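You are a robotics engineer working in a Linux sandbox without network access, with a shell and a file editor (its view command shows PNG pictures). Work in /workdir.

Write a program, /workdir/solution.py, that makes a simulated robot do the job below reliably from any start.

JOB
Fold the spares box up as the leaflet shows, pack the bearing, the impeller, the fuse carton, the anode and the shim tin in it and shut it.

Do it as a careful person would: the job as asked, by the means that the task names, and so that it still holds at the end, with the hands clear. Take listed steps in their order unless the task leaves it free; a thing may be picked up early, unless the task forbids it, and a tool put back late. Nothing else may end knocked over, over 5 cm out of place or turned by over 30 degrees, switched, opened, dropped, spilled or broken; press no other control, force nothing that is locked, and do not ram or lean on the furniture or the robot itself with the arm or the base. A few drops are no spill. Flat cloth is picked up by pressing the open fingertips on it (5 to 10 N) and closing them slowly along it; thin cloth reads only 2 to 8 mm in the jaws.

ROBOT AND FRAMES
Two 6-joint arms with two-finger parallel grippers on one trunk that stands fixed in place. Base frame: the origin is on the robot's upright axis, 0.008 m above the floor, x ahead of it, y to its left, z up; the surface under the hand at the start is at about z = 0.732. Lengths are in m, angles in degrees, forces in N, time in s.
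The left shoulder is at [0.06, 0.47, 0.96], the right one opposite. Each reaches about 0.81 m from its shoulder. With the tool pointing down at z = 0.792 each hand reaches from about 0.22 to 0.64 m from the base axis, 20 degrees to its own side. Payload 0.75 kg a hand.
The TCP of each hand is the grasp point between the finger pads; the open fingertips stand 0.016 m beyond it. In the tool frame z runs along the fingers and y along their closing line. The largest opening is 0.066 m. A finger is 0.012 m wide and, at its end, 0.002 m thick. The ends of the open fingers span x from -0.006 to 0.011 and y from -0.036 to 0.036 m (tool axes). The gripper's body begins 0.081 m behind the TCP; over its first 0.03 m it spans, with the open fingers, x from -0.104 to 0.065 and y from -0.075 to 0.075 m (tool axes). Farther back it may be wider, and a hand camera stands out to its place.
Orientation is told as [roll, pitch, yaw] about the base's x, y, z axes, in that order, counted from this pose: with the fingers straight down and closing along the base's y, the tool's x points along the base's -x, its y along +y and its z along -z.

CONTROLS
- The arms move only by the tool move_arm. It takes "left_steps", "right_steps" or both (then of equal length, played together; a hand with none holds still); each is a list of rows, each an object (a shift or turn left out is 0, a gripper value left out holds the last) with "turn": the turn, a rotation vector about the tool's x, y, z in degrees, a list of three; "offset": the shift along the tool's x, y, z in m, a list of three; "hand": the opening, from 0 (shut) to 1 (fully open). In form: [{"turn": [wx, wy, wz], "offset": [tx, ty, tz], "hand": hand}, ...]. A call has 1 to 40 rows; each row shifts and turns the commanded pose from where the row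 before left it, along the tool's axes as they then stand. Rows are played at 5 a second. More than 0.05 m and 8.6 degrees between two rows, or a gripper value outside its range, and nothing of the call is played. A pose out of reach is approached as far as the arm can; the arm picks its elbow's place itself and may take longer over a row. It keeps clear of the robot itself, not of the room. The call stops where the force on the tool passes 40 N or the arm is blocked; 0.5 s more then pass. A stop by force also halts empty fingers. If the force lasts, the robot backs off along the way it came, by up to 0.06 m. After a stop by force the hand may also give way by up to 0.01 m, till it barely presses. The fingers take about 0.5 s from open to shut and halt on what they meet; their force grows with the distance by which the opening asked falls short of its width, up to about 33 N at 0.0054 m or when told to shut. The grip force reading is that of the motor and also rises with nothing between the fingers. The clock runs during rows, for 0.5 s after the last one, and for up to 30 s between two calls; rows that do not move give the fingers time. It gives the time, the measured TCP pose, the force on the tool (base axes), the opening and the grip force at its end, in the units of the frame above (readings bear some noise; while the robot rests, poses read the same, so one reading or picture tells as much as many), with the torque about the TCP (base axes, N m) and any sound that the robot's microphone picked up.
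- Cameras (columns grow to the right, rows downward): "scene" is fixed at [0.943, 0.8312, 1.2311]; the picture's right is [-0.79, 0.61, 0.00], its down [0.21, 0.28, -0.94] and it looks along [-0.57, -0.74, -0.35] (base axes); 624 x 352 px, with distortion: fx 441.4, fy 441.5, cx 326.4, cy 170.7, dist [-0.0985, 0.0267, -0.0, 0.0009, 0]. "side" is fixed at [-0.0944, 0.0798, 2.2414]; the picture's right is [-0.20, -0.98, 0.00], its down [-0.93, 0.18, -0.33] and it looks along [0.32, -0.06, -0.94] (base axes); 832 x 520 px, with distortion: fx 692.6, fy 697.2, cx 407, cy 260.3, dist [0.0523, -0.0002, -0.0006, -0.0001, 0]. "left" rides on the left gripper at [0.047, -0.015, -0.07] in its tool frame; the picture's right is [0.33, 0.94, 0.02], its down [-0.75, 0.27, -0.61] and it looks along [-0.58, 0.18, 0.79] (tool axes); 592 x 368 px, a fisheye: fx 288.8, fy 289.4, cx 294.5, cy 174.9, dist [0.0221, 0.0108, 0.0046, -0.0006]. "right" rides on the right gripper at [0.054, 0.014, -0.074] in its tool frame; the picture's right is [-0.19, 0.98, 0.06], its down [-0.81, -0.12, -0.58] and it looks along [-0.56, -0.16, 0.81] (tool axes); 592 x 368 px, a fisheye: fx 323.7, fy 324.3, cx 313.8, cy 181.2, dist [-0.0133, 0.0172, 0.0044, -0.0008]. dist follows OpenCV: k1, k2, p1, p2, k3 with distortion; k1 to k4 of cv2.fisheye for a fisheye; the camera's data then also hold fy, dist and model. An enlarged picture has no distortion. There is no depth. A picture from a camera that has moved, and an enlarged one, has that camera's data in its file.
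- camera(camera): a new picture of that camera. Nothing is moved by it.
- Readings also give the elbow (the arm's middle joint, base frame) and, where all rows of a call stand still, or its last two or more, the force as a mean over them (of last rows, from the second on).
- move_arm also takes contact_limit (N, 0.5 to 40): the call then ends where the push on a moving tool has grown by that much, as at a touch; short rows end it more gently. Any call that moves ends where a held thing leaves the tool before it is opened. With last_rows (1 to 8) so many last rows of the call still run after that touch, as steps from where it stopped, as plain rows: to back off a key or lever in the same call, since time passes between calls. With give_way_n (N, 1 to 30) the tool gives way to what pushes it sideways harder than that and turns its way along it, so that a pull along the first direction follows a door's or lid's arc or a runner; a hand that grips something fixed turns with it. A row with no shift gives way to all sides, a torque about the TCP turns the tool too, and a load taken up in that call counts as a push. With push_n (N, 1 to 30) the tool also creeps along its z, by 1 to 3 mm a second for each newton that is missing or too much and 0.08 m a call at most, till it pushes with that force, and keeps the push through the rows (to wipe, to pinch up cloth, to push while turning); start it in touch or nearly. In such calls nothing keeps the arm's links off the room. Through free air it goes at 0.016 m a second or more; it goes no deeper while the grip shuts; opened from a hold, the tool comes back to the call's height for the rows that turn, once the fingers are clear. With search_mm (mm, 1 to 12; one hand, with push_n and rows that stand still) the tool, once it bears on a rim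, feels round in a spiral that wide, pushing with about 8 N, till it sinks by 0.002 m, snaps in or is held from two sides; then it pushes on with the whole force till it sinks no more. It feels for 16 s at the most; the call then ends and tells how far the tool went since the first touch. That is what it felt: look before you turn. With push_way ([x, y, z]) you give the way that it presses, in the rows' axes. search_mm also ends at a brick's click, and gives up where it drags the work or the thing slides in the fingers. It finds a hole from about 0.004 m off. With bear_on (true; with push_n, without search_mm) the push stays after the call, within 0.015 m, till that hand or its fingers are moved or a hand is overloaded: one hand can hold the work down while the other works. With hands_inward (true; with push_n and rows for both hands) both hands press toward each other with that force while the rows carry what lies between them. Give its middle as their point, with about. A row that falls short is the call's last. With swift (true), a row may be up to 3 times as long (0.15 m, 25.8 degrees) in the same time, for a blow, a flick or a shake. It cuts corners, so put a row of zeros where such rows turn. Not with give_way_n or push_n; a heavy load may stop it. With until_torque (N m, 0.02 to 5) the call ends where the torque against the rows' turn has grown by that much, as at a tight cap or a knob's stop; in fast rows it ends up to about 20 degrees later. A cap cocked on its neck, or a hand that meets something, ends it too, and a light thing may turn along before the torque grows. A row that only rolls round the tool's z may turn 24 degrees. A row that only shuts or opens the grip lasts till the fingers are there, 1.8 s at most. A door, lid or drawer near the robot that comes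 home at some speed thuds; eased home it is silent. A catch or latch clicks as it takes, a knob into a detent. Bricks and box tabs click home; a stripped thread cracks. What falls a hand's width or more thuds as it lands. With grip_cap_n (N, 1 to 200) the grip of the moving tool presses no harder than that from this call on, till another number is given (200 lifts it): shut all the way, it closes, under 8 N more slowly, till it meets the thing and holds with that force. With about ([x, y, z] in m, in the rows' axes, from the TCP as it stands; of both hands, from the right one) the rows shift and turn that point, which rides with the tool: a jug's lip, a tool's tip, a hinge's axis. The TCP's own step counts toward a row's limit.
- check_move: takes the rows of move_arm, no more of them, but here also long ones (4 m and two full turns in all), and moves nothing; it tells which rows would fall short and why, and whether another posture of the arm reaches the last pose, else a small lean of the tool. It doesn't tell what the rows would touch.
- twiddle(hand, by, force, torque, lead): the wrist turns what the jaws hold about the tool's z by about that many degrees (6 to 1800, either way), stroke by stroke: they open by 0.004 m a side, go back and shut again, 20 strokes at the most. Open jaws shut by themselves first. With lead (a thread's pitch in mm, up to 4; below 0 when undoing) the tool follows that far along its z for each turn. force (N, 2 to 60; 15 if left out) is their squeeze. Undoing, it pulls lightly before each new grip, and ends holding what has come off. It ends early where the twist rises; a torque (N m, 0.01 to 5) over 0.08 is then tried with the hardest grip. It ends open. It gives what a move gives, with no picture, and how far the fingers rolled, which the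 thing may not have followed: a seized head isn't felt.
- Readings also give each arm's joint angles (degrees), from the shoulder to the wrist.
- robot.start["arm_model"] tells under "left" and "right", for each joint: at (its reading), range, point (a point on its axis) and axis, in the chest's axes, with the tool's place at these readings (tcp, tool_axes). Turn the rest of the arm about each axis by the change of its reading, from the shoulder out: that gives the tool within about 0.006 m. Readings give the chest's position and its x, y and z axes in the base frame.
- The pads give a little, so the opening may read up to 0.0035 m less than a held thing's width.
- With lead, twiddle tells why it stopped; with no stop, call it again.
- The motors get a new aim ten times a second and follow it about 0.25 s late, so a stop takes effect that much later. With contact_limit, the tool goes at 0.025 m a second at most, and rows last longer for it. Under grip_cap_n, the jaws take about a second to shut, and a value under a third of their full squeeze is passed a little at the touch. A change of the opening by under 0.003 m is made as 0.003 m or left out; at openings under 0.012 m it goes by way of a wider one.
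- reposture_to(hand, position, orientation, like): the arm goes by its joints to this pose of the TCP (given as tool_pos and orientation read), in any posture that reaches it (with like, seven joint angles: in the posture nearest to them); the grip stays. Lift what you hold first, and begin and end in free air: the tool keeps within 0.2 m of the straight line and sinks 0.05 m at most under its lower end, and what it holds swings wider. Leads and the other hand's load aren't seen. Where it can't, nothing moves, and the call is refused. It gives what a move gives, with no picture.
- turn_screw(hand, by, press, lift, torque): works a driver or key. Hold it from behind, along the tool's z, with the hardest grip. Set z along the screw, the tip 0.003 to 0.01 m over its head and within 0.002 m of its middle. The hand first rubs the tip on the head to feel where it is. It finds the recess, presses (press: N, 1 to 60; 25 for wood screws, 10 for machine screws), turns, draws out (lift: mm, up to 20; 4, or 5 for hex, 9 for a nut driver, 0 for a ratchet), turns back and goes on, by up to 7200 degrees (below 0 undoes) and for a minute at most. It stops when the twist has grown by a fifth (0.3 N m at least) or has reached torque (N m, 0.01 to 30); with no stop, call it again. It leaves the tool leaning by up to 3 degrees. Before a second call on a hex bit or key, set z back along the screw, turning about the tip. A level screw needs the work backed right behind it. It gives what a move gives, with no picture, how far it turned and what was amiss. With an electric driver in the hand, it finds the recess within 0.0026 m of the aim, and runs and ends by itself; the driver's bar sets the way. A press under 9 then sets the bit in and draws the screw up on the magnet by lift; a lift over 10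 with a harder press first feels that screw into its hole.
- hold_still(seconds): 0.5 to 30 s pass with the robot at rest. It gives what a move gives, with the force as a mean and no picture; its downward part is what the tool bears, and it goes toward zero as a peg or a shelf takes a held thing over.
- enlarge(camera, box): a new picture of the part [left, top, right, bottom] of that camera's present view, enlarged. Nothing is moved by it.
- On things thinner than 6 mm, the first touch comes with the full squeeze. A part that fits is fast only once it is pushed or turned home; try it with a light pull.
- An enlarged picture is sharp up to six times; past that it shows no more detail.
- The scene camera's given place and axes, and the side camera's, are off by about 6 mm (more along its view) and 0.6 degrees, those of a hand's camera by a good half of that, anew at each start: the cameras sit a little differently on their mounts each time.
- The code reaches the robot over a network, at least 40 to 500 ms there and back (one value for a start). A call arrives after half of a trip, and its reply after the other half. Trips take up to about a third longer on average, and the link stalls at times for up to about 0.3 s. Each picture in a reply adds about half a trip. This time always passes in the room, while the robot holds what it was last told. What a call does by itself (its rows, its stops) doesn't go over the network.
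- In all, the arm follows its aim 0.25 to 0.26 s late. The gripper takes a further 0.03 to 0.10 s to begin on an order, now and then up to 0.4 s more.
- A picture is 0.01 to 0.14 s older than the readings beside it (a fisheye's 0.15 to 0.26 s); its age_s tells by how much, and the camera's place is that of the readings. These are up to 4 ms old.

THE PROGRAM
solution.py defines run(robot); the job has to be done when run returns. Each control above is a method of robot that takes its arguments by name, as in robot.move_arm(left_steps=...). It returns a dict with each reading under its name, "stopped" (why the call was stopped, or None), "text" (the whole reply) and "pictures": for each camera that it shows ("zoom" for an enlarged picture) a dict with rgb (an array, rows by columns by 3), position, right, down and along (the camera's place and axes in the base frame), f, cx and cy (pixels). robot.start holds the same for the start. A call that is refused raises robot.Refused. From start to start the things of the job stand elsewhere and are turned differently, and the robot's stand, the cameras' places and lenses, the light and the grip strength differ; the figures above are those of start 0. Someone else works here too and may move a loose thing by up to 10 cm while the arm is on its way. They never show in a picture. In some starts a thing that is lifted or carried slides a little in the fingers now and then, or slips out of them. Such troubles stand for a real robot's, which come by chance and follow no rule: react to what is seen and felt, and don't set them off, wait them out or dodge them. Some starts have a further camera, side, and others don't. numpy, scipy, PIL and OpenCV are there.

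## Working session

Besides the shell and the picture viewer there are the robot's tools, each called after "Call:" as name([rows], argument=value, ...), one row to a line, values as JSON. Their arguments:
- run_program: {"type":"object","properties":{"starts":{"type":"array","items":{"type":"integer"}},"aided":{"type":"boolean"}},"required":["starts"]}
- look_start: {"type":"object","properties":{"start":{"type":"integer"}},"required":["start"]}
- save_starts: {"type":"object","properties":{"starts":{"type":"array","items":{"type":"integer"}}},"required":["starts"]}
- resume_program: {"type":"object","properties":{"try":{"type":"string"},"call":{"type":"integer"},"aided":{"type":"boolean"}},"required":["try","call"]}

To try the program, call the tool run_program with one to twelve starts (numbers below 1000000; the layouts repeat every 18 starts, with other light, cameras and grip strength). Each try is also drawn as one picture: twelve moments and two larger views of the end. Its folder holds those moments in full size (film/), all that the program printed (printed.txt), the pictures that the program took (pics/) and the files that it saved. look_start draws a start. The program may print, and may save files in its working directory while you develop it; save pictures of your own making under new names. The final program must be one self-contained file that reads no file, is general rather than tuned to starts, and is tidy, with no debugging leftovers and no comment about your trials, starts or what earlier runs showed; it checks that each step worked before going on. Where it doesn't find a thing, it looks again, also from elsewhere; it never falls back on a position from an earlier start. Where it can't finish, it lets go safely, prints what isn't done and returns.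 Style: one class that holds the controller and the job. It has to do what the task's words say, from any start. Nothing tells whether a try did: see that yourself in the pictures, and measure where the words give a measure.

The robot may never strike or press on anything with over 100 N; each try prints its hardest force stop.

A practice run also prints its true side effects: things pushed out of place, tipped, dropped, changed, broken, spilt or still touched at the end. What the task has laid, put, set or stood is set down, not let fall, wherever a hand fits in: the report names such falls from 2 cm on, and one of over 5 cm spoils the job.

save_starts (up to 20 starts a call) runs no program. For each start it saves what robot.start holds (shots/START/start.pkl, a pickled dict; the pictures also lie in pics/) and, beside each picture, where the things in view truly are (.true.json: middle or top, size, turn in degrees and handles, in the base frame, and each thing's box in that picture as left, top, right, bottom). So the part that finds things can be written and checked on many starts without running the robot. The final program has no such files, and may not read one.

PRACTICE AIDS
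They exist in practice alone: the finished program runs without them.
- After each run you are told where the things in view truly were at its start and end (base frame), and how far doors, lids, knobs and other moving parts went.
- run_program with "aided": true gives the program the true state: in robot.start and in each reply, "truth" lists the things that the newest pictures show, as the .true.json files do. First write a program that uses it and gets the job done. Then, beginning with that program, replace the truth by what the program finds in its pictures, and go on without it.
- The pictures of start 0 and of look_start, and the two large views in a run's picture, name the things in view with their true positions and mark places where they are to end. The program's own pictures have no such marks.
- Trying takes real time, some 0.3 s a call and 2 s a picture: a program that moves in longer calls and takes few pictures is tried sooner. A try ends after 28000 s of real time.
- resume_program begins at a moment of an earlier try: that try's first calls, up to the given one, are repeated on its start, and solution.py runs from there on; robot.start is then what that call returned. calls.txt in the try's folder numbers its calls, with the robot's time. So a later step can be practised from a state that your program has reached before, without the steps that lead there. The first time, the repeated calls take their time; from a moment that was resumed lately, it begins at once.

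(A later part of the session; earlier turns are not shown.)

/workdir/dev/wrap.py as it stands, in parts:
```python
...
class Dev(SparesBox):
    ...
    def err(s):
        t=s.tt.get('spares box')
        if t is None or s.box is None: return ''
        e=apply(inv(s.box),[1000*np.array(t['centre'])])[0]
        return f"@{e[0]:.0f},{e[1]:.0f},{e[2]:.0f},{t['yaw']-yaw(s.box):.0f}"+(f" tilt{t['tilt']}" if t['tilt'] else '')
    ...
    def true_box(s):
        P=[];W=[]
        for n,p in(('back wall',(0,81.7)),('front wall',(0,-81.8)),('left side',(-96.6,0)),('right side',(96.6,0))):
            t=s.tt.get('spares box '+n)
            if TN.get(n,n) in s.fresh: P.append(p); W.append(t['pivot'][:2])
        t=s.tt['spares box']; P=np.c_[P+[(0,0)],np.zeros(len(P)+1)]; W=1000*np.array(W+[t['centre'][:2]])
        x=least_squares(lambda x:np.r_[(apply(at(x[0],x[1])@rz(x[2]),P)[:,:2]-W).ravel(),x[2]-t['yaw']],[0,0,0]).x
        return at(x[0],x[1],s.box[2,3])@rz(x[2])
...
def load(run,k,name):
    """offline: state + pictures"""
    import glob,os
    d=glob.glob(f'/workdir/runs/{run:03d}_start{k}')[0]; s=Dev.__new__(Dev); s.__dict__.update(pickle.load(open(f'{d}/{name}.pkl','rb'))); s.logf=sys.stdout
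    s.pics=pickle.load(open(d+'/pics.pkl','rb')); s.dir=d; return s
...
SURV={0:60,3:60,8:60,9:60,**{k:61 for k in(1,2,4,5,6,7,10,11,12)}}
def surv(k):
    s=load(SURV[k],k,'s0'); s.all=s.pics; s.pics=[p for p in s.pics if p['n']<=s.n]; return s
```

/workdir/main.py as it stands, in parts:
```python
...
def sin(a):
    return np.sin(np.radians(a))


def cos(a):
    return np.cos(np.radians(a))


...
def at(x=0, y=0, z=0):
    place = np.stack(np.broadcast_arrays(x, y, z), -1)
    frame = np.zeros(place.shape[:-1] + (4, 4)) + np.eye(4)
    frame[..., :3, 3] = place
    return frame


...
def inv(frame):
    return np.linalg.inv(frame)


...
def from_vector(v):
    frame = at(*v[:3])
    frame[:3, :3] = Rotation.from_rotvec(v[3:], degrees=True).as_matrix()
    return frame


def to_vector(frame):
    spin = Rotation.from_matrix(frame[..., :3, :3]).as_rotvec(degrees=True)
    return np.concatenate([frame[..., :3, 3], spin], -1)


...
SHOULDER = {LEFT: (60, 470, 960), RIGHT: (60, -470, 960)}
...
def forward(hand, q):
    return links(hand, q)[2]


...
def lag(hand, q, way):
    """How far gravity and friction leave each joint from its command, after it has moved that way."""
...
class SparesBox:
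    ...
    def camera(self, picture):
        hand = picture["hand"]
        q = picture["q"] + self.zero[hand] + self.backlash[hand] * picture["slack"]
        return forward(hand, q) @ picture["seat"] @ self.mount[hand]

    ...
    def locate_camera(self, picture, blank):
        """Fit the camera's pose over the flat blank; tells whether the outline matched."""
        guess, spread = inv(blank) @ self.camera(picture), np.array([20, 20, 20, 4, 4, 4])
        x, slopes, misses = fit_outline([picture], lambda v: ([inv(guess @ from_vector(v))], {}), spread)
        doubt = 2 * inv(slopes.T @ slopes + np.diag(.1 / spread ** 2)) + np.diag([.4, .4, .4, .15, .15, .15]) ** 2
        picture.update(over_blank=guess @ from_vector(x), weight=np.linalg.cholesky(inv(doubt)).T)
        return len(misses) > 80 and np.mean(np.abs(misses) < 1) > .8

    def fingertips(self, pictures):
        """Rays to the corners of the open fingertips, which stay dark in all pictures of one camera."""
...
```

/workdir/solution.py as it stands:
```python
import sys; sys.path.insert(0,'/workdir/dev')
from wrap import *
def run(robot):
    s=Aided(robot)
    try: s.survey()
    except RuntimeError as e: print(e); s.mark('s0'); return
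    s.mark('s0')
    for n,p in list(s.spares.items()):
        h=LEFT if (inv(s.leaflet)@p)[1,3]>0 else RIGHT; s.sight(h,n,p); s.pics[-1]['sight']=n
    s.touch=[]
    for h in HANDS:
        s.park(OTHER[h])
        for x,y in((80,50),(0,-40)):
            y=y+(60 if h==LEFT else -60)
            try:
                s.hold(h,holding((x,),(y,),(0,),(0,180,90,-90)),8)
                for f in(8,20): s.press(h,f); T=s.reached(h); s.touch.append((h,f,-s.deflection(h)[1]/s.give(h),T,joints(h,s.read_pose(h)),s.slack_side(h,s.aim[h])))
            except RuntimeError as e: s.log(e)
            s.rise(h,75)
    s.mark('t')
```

View /tmp/m.png

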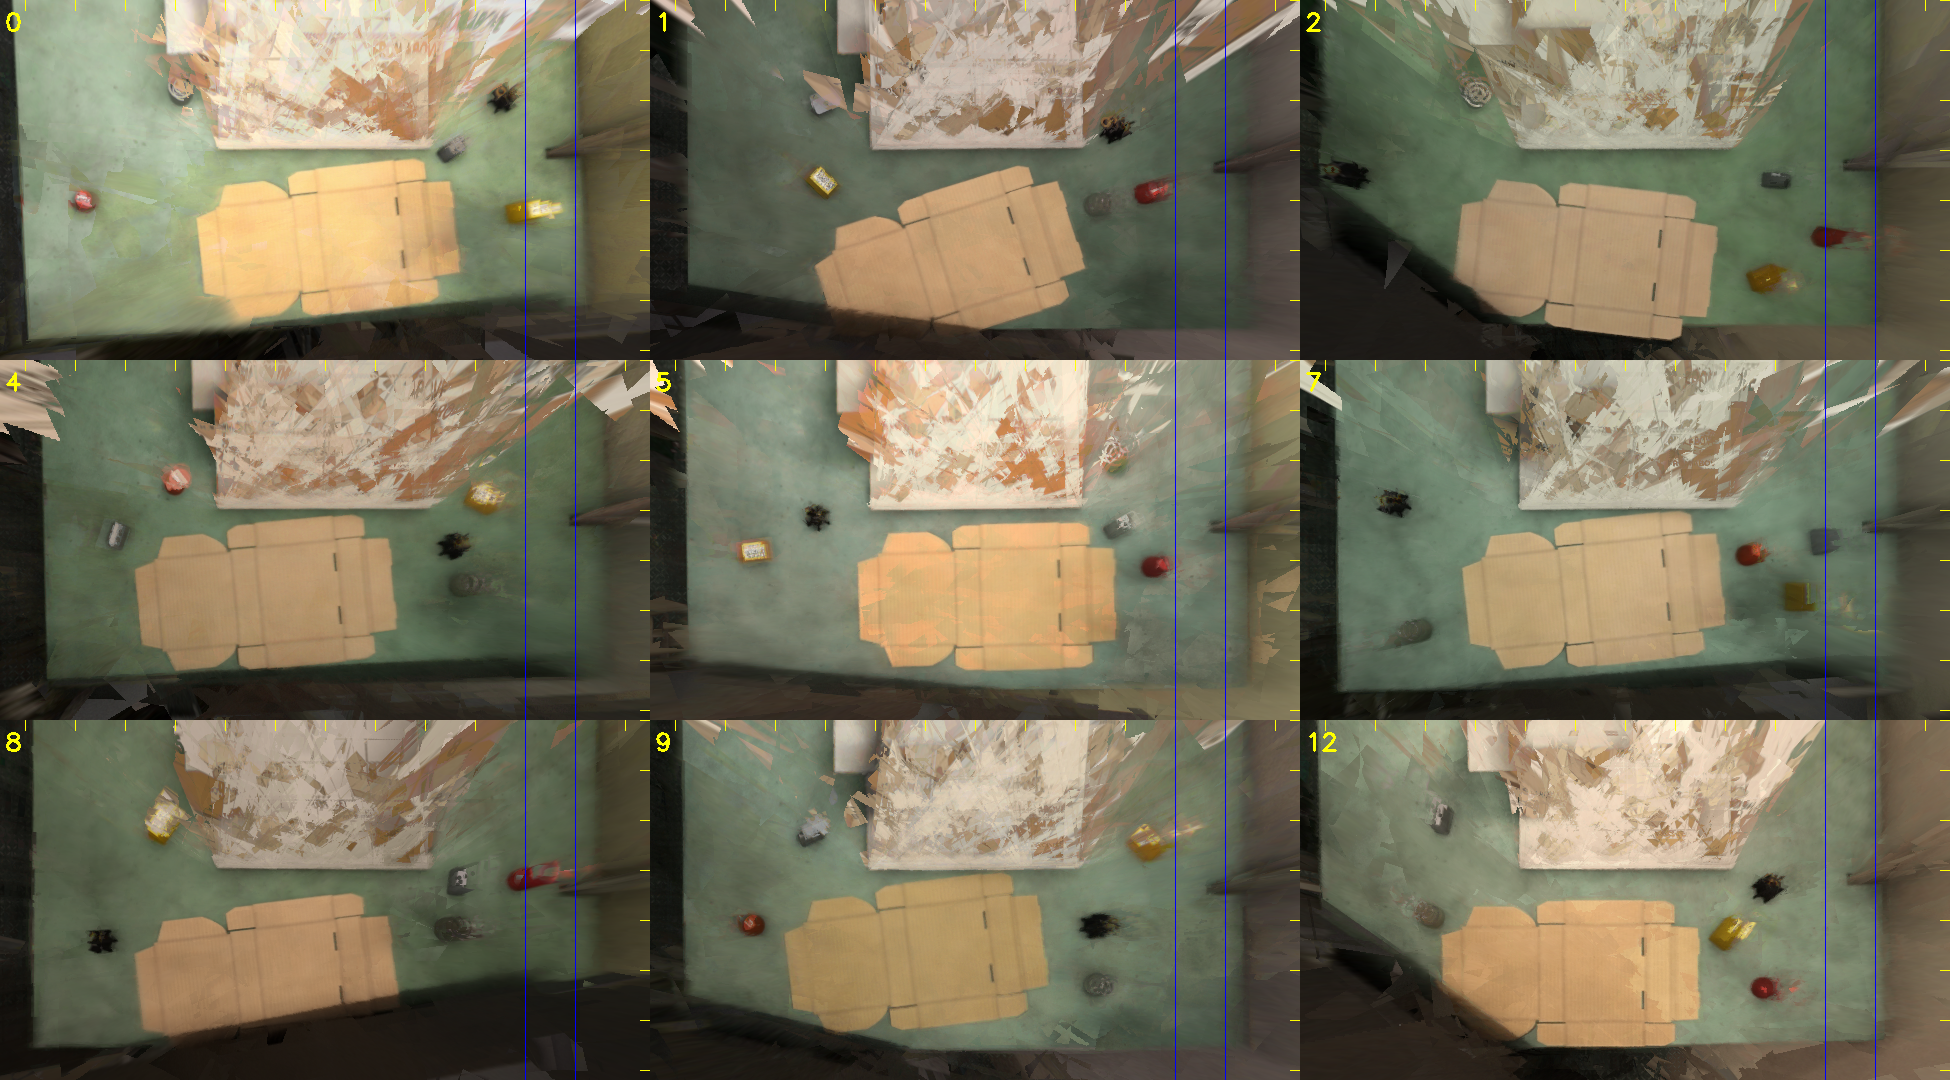

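```bash
cd /workdir && sed -i "s/l=re.sub(r'head pan/l=re.sub(r'(left|right) joints allow.*?(?=stopped|heard|\$)','',l); l=re.sub(r'head pan/" dev/lg; dev/lg 61 12 90 130; dev/lg 61 2 90 130; grep -h "the right wr" runs/061_start4/log.txt | head -1;  grep -h "joints allow" runs/061_start4/log.txt | head -1; cat > /tmp/a.py <<'E'
import sys; sys.path.insert(0,'/workdir/dev')
from wrap import *
for k in sorted(SURV):
    s=surv(k); P=[p for p in s.pics if 'over_blank' in p]; L=[p for p in P if s.locate_camera(p,s.box)]
    r={h:np.array([to_vector(inv(s.box@p['over_blank'])@s.camera(p)) for p in L if p['hand']==h]) for h in HANDS}
    w={h:np.array([p['weight']@to_vector(inv(s.box@p['over_blank'])@s.camera(p)) for p in L if p['hand']==h]) for h in HANDS}
    print(k,s.err(),*[f"| {len(r[h])} rms {np.sqrt((r[h]**2).mean(0))[[0,2,3]]} w{np.sqrt((w[h]**2).mean()):.1f} z{s.zero[h]} m{to_vector(s.mount[h])[:3]}" for h in HANDS])
E
python3 /tmp/a.py | sed 's/  */ /g'
```

```text
93 l hold [80 111 6] w66 N0 P2
94 l hold/press [80 112 0] w66 N0 P6
95 l hold/press [80 113 0] w66 N0 P9
96 l press [80 112 0] w66 N0 P6
97 l press [80 112 0] w66 N0 P8
98 l press [80 112 -1] w66 N0 P18
99 l press [80 112 -1] w66 N0 P20
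103 l hold [-1 19 10] w66 N0 P-2
104 l hold/press [-2 19 7] w66 N0 P8
105 l press [-2 19 7] w66 N0 P8
106 l press [-1 21 4] w66 N0 P21 stopped in row 1 40 N
stopped in row 1 40 N
114 r hold [81 -7 3] w66 N0 P-10
115 r hold/press [80 -7 0] w66 N0 P2
116 r hold/press [80 -8 0] w66 N0 P10
117 r press [80 -7 0] w66 N0 P3
118 r press [80 -8 0] w66 N0 P13
119 r press [80 -8 0] w66 N0 P19
122 r hold [-2 -100 6] w66 N0 P4
123 r hold/press [-4 -101 0] w66 N0 P9 @-3,-7,-1,-1
124 r press [-4 -101 0] w66 N0 P9
125 r press [-4 -101 0] w66 N0 P21
MARK t 126 t=288 real=228
93 l hold [80 110 5] w66 N0 P-0
94 l hold/press [79 111 0] w66 N0 P6
95 l hold/press [79 111 0] w66 N0 P8
96 l press [79 111 0] w66 N0 P5
97 l press [79 111 0] w65 N0 P9
98 l press [79 111 0] w65 N0 P18
99 l press [79 111 0] w66 N0 P20
there is no room for the left hand
104 r hold [79 -10 4] w66 N0 P-3
105 r hold/press [78 -10 -1] w66 N0 P6
106 r hold/press [78 -10 -1] w66 N0 P9
107 r press [78 -10 -1] w66 N0 P3
108 r press [78 -10 -1] w66 N0 P11
109 r press [78 -10 -1] w66 N0 P19
112 r hold [-1 -101 3] w66 N0 P-3
113 r hold/press [-1 -102 -1] w66 N0 P4
114 r hold/press [-1 -102 -1] w66 N0 P8
115 r press [-1 -102 -1] w66 N0 P5
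116 r press [-1 -102 -1] w66 N0 P9
117 r press [-1 -102 -1] w66 N0 P17
118 r press [-1 -102 -1] w66 N0 P20
MARK t 119 t=340 real=253
70 r view/travel [   9 -484  185] w66 N0 P10  @-3,2,-3,-0 right joints allow a turn about the tool's z of: [190.0, -150.0] the right wrist leant on something, up to 36 N hardest press of base, trunk or arm so far: 36 N
3 l survey/travel [420 329 268] w66 N0 P-1  @326,-85,4,2 left joints allow a turn about the tool's z of: [190.0, -160.0]
0 @6,6,-2,1 | 12 rms [2.7 3.5 0.4] w1.0 z[-0.4 -0.3 0. -1.5 -1.3 -2.2] m[-1.8 0.1 6.1] | 13 rms [1.3 1.1 0.4] w0.9 z[-0.3 -0. 0.3 -2.2 2.3 -1. ] m[3.9 2.5 6.4]
1 @-3,6,-2,1 | 13 rms [1.5 1.4 0.4] w1.1 z[ 0.9 0.2 0.1 -2.7 -2.2 -1.6] m[ 3.5 -2.3 5.9] | 13 rms [1.2 0.9 0.2] w0.9 z[ 0.8 0.2 -0.3 -3.6 -0.6 1.6] m[ 0.9 -2.5 5.9]
2 @4,0,-3,1 | 13 rms [2. 2. 0.3] w1.4 z[ 0.8 -0.8 0.9 -3.1 -0.5 0.6] m[ 0.2 -0.5 5. ] | 13 rms [1.7 1.2 0.2] w1.2 z[-0.8 -0.1 -0. 1.3 1.9 -3.2] m[-3.1 -3.3 -3.5]
3 @2,-0,-4,-0 | 13 rms [2.1 1.7 0.3] w1.5 z[ 0.1 -0.3 -0.1 -0.9 0.4 -2.1] m[ 4.2 2.1 -2.7] | 13 rms [1.1 1.3 0.4] w1.2 z[-0.7 -0.6 0.7 1.3 0.1 2.1] m[-0.3 -4. 4.5]
4 @-3,2,-3,-0 | 13 rms [1.9 2. 0.7] w1.8 z[ 0. -0.3 -0.2 -1. -1.3 0.5] m[-1.1 0.9 0.4] | 13 rms [1.9 1. 0.2] w1.0 z[-0.2 -0.2 -0.2 -0.2 -0.1 0.5] m[-7.6 -3.5 -3.2]
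5 @-1,-2,-5,-0 | 13 rms [2.1 1.7 0.3] w1.6 z[ 2.3 -0.8 0.6 -5. 1.6 1. ] m[5.6 0.6 0.1] | 13 rms [1.2 0.8 0.2] w1.3 z[-0.1 0.1 -0.7 1. 0.4 1.6] m[ 2.4 1.2 -7.2]
6 @2,5,-1,1 | 13 rms [1.7 2.7 0.4] w0.7 z[ 0.8 -0.1 -0.1 -3.2 -0.3 -0.3] m[-0.4 0.9 5. ] | 13 rms [1.7 1.4 0.3] w1.0 z[ 1.1 0. 0.2 -4.7 0.6 -1.5] m[ 0.4 -1.7 -6.8]
7 @-6,-4,-1,-1 | 13 rms [1.4 1.6 0.3] w0.9 z[-0.6 0.2 -0.2 3.3 0.2 0. ] m[ 0.6 0.3 -8. ] | 13 rms [1.1 0.6 0.3] w0.7 z[-0.5 0. -0.2 2.8 -2. -1.2] m[0.4 1.1 0.2]
8 @2,-0,-0,0 | 12 rms [1.1 3.1 0.3] w0.9 z[-0.7 0.5 -0.3 2.5 0.3 -1.1] m[0.4 1.6 7.9] | 12 rms [3.4 3.1 1. ] w1.1 z[-0.7 0.2 -0. 1. 0.9 -2.5] m[ 1.8 -0.1 3.2]
9 @4,3,-3,1 | 13 rms [1.5 1. 0.2] w1.4 z[ 0.3 -0.6 0.3 -2.8 -1. 1.4] m[ 4.1 -2.6 -0.1] | 13 rms [1.8 1. 0.4] w1.8 z[-2.5 -0. 0.3 4.4 2.6 -1.6] m[ 1.3 -1.2 2.4]
10 @4,-1,-3,-0 | 13 rms [1.8 2.4 0.4] w1.3 z[ 0.7 -0.5 0.5 -1.6 0.8 -1.5] m[ 2. -0.8 -1.8] | 13 rms [1.5 1.6 0.3] w1.6 z[ 0. -0.3 -0.1 0.7 1.1 0.9] m[-0.4 0.7 -4.3]
11 @-5,2,0,-1 | 13 rms [1.3 3.8 0.5] w1.0 z[-0.2 0.2 -0.5 1. -0.2 -1.3] m[ 5.5 -1.8 -1.5] | 13 rms [1.2 0.8 0.2] w0.9 z[ 0.5 0.1 0.2 -1.4 -2.2 0.9] m[ 0.3 -2.3 -1.2]
12 @-2,-8,-2,-1 | 13 rms [2.1 1.6 0.4] w1.1 z[0.4 0.3 0.2 2.7 2.9 2.1] m[1.4 2.3 0.5] | 13 rms [0.9 0.8 0.1] w0.8 z[ 0.6 -0. -0.1 1.2 -1. 0.3] m[ 1.4 -2.8 -3.5]
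```

```bash
cd /workdir && cat > dev/cal3.py <<'E'
import sys; sys.path.insert(0,'/workdir/dev')
from wrap import *
import os
if not os.path.exists('/tmp/cal.pkl'):
    D={}
    for k in sorted(SURV):
        s=surv(k); L=[p for p in s.pics if 'over_blank' in p and s.locate_camera(p,s.box)]; B=s.true_box(); B[2,3]=1000*s.tt['spares box']['centre'][2]
        D[k]=(B,s.box,[{n:p[n] for n in('hand','q','slack','seat','weight','over_blank')} for p in L],[s.fingertips([p for p in s.pics if p['hand']==h and 'over_blank' in p]) for h in HANDS])
    pickle.dump(D,open('/tmp/cal.pkl','wb'))
D=pickle.load(open('/tmp/cal.pkl','rb'))
G={'zero':[3]*6,'mount':[4,4,4,.45,.45,.45],'back':[.05,.01,.01,.1,.1,.3],'back2':[0,.2,.2,0,0,0],'flex':[0,1,1,1,1,0],'base':[5,5,5,0,0,0],'tilt':[0,0,0,.5,.5,0],'gain':[.01]*6,'sin':[1]*6,'cos':[1]*6,'scale':[.01]}
def fit(k,h,use,fix={}):
    B,_,L,_=D[k]; L=[p for p in L if p['hand']==h]; q=np.array([p['q'] for p in L]); sl=np.array([p['slack'] for p in L]); g=np.array([lag(h,x,np.zeros(6)) for x in q])-[0,.35,0,0,0,0]
    W=np.array([p['weight'] for p in L]); O=np.array([p['over_blank'] for p in L]); seat=L[0]['seat']; names=['zero','mount','back']+use
    sp=np.concatenate([G[n] for n in names]); on=sp>0
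    def un(x):
        v=np.zeros(len(sp)); v[on]=x*sp[on]; P={n:np.zeros(len(G[n]))+fix.get(n,0) for n in G}; i=0
        for n in names: P[n]+=v[i:i+len(G[n])]; i+=len(G[n])
        return P
    def res(x):
        P=un(x); Q=q+P['zero']+(P['back']+P['back2']+[.1,0,0,.23,.15,.65])*sl+P['flex']*g+P['gain']*(q-q.mean(0))+P['sin']*sin(q)+P['cos']*cos(q)
        C=at(*SHOULDER[h])@from_vector(P['base']+P['tilt'])@inv(at(*SHOULDER[h]))@forward(h,Q)@seat@from_vector(P['mount']); O2=O.copy(); O2[:,:3,3]*=1+P['scale'][0]
        return np.r_[x,(W@to_vector(inv(B@O2)@C)[...,None]).ravel()]
    f=least_squares(res,np.zeros(on.sum()),loss='soft_l1',f_scale=2); return 2*f.cost+np.linalg.slogdet(f.jac.T@f.jac)[1],np.sqrt((f.fun[on.sum():]**2).mean()),un(f.x)
def test(use,fix={}):
    R=[fit(k,h,use,fix) for k in D for h in HANDS]; print(use,'ev %.1f rms %.2f'%(np.mean([r[0] for r in R]),np.mean([r[1] for r in R])),*[f"\n   {n} {np.mean([r[2][n] for r in R],0)} sd {np.std([r[2][n] for r in R],0)}" for n in use or ['zero','mount','back']]); return R
np.set_printoptions(precision=3)
if __name__=='__main__':
    for u in([],['flex'],['base'],['tilt'],['gain'],['sin','cos'],['scale'],['back2']): test(u)
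E
python3 dev/cal3.py | sed 's/  */ /g'; python3 - <<'E'
import sys; sys.path.insert(0,'/workdir/dev')
from wrap import *
s=load(61,12,'t')
for t in s.touch[::2]: print(t[0],t[4])
print(s.tt['spares box'],s.tt['spares box lid'])
E
```

```text
[] ev 271.3 rms 1.81 
 zero [ 0.16 0.023 0.095 -0.438 0.01 -0.228] sd [0.975 0.586 0.751 2.543 1.462 1.644] 
 mount [ 0.863 -1.139 1.068 -0.13 0.008 -0.006] sd [2.84 2.093 4.389 0.208 0.161 0.119] 
 back [-0.081 -0. 0. -0.154 -0.115 -0.592] sd [0.064 0.001 0.007 0.075 0.058 0.076]
['flex'] ev 262.4 rms 1.69 
 flex [ 0. 0.021 -0.383 -0.21 -0.008 0. ] sd [0. 0.435 0.885 0.403 0.676 0. ]
['base'] ev 187.2 rms 1.07 
 base [ 0.018 0.925 -1.165 0. 0. 0. ] sd [5.84 2.829 1.485 0. 0. 0. ]
['tilt'] ev 249.2 rms 1.59 
 tilt [ 0. 0. 0. -0.181 -0.04 0. ] sd [0. 0. 0. 0.362 0.424 0. ]
['gain'] ev 259.5 rms 1.56 
 gain [ 0.005 0.003 0.002 0.001 0.002 -0. ] sd [0.006 0.006 0.003 0.002 0.003 0.001]
['sin', 'cos'] ev 266.0 rms 1.46 
 sin [ 0.341 0.341 -0.016 0.054 -0.013 0.006] sd [0.636 0.536 0.394 0.337 0.429 0.151] 
 cos [ 0.23 0.289 -0.134 -0.073 -0.14 0.014] sd [0.433 0.455 0.213 0.215 0.354 0.149]
['scale'] ev 258.1 rms 1.66 
 scale [-0.005] sd [0.003]
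['back2'] ev 270.3 rms 1.77 
 back2 [ 0. 0.001 -0.001 0. 0. 0. ] sd [0. 0.118 0.071 0. 0. 0. ]
left [-51.8  45.4  79.3  -2.1  52.2 -89.6]
left [-59.9  67.7  32.6  -2.8  76.1 -97.7]
right [  49.4   64.8   40.8   -1.3   75.4 -167.1]
right [40.9 45.1 80.9 -0.9 55.7  5.4]
{'name': 'spares box', 'centre': [0.374, -0.068, 0.738], 'size': [0.193, 0.163, 0.003], 'yaw': 35.0, 'tilt': 0, 'foot_top_z': [0.736, 0.739]} {'name': 'spares box lid', 'centre': [0.256, 0.103, 0.738], 'moves': 'turns', 'axis': [0.82, 0.57, 0.0], 'pivot': [0.3, 0.04, 0.738], 'now': -0.0, 'shut_open': [90.0, 0.0]}
```

```bash
cd /workdir && cat > /tmp/a.py <<'E'
import sys; sys.path.insert(0,'/workdir/dev')
from cal3 import *
G['back']=[.001]*6; fx={'back':-np.array([.1,0,0,.23,.15,.65])}; G['back2']=[.1]*6
R=test(['base'],fx); b=np.array([r[2]['base'][:3] for r in R]).reshape(-1,2,3); print('diff',(b[:,0]-b[:,1]).mean(0),(b[:,0]-b[:,1]).std(0)); print(b[:,:,0].T.round(1))
for u in(['flex'],['tilt'],['gain'],['sin','cos'],['scale'],['back2']): 
    R=[fit(k,h,['base']+u,fx) for k in D for h in HANDS]; print(u,'ev %.1f rms %.2f'%(np.mean([r[0] for r in R]),np.mean([r[1] for r in R])),*[f"\n   {n} {np.mean([r[2][n] for r in R],0)} sd {np.std([r[2][n] for r in R],0)}" for n in u],np.mean([r[2]['base'][:3] for r in R],0))
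E
python3 /tmp/a.py | sed 's/  */ /g'
```

```text
['base'] ev 171.3 rms 1.09 
 base [ 0.098 0.841 -1.344 0. 0. 0. ] sd [5.859 2.726 1.412 0. 0. 0. ]
diff [-0.579 3.176 0.578] [9.821 2.997 1.684]
[[ -5.6 -10.9 2.6 1.9 -1. 4.1 -3.1 2.4 0.4 -7.3 1.3 -1. 13.8]
 [ 10.2 -1.7 3.4 0.5 -4.5 -2.7 2.3 -9.4 3.5 9.9 5.2 -7.3 -4.3]]
['flex'] ev 173.9 rms 1.02 
 flex [ 0. -0.016 -0.601 -0.081 0.008 0. ] sd [0. 0.195 0.617 0.207 0.567 0. ] [-0.087 0.827 -1.274]
['tilt'] ev 152.3 rms 0.85 
 tilt [ 0. 0. 0. -0.171 0.008 0. ] sd [0. 0. 0. 0.278 0.352 0. ] [-0.093 0.894 -1.049]
['gain'] ev 182.4 rms 0.97 
 gain [ 0.003 0.003 0.003 0. 0.002 -0. ] sd [0.002 0.002 0.002 0.002 0.002 0. ] [ 0.276 0.773 -1.283]
['sin', 'cos'] ev 196.3 rms 0.91 
 sin [0.275 0.252 0.123 0.002 0.103 0.004] sd [0.306 0.216 0.315 0.138 0.367 0.091] 
 cos [ 0.078 -0.025 -0.208 -0.028 -0.099 0.038] sd [0.302 0.385 0.165 0.106 0.339 0.078] [ 0.448 0.671 -1.437]
['scale'] ev 164.8 rms 0.99 
 scale [-0.004] sd [0.002] [ 0.352 0.499 -1.933]
['back2'] ev 176.7 rms 1.04 
 back2 [-0.011 -0.017 -0.013 -0.002 0.013 0.011] sd [0.026 0.053 0.032 0.041 0.045 0.03 ] [-0.035 0.867 -1.194]
```

```bash
cd /workdir && cat > /tmp/a.py <<'E'
import sys; sys.path.insert(0,'/workdir/dev')
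from cal3 import *
G['back']=[.001]*6; fx={'back':-np.array([.1,0,0,.23,.15,.65]),'scale':-.004}; G['back2']=[.1]*6
R=test(['base','tilt','scale'],fx); b=np.array([(r[2]['base']+r[2]['tilt'])+[0,0,0,0,0,r[2]['zero'][0]] for r in R]).reshape(-1,2,6)
for i in range(6): print(i,b[:,:,i].T.round(1 if i<3 else 2))
print(np.array([r[2]['zero'] for r in R]).std(0))
for u in(['flex'],['gain']): 
    R=[fit(k,h,['base','tilt','scale']+u,fx) for k in D for h in HANDS]; print(u,'ev %.1f rms %.2f'%(np.mean([r[0] for r in R]),np.mean([r[1] for r in R])),*[f"\n   {n} {np.mean([r[2][n] for r in R],0)} sd {np.std([r[2][n] for r in R],0)}" for n in u],np.mean([r[2]['base'][:3] for r in R],0))
E
python3 /tmp/a.py | sed 's/  */ /g'
```

```text
['base', 'tilt', 'scale'] ev 147.0 rms 0.76 
 base [ 0.226 0.533 -1.68 0. 0. 0. ] sd [5.822 2.408 1.23 0. 0. 0. ] 
 tilt [ 0. 0. 0. -0.179 -0.042 0. ] sd [0. 0. 0. 0.283 0.349 0. ] 
 scale [-0.004] sd [0.001]
0 [[-6. -8.4 2.8 1.8 -1.6 4.6 -3.2 2.3 1.2 -8.2 1.2 -1.6 14.5]
 [10.5 -1.9 3.5 0.8 -5.1 -2.3 2.2 -9. 3.6 10.4 4.3 -6.6 -4.1]]
1 [[ 2.1 1.6 3.4 0.5 3.9 3.4 3.3 -1. -0.7 1.7 1.3 1.1 -2.7]
 [ 1.3 2.1 -0.6 -0.8 1.6 -1.4 3.2 -1.9 -1.5 -7.2 -1.6 2.1 0.6]]
2 [[-0.3 -3.5 -3. -4.6 -1.2 -2.1 -0.9 -1.2 0.3 -1.8 -0. -0.4 -1.8]
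 [-1.1 -2.6 -2.8 -3.5 -1.8 -2.5 -1.1 -1.3 -0.9 -0.5 -1.6 -0.1 -3.3]]
3 [[-0.35 -0.51 -0.55 -0.44 -0.6 -0.79 -0.37 -0.26 -0.05 -0.32 -0.51 -0.38 0.12]
 [-0.07 -0.24 0.25 0.01 0.09 0.1 -0.18 0.15 0.18 0.11 0.08 -0.23 0.11]]
4 [[-0.02 -1.09 -0.14 0.25 0.18 -0.11 -0.08 -0.03 -0.24 0.23 -0.06 0.18 -0.45]
 [ 0.2 0.01 -0.14 -0.47 0.26 0.37 -0.28 -0.22 0.17 -0.39 0.83 -0.18 0.09]]
5 [[ 0.53 1.1 0.77 0.23 -0.16 1.68 1.14 -1.34 -0.71 1.2 0.82 -0.39 -0.77]
 [ 0.8 1.4 -0.51 -0.47 -0.26 -0.33 1.54 -1.01 -0.4 -0.89 0.03 0.32 -0.65]]
[0.856 0.356 0.341 2.468 1.362 1.484]
['flex'] ev 154.7 rms 0.73 
 flex [ 0. -0.007 0.325 0.029 0.021 0. ] sd [0. 0.09 0.312 0.162 0.338 0. ] [ 0.253 0.629 -1.735]
['gain'] ev 166.7 rms 0.71 
 gain [ 0.001 -0.001 -0.002 -0. -0. -0. ] sd [0.002 0.002 0.002 0.001 0.001 0. ] [ 0.542 0.439 -2.248]
```

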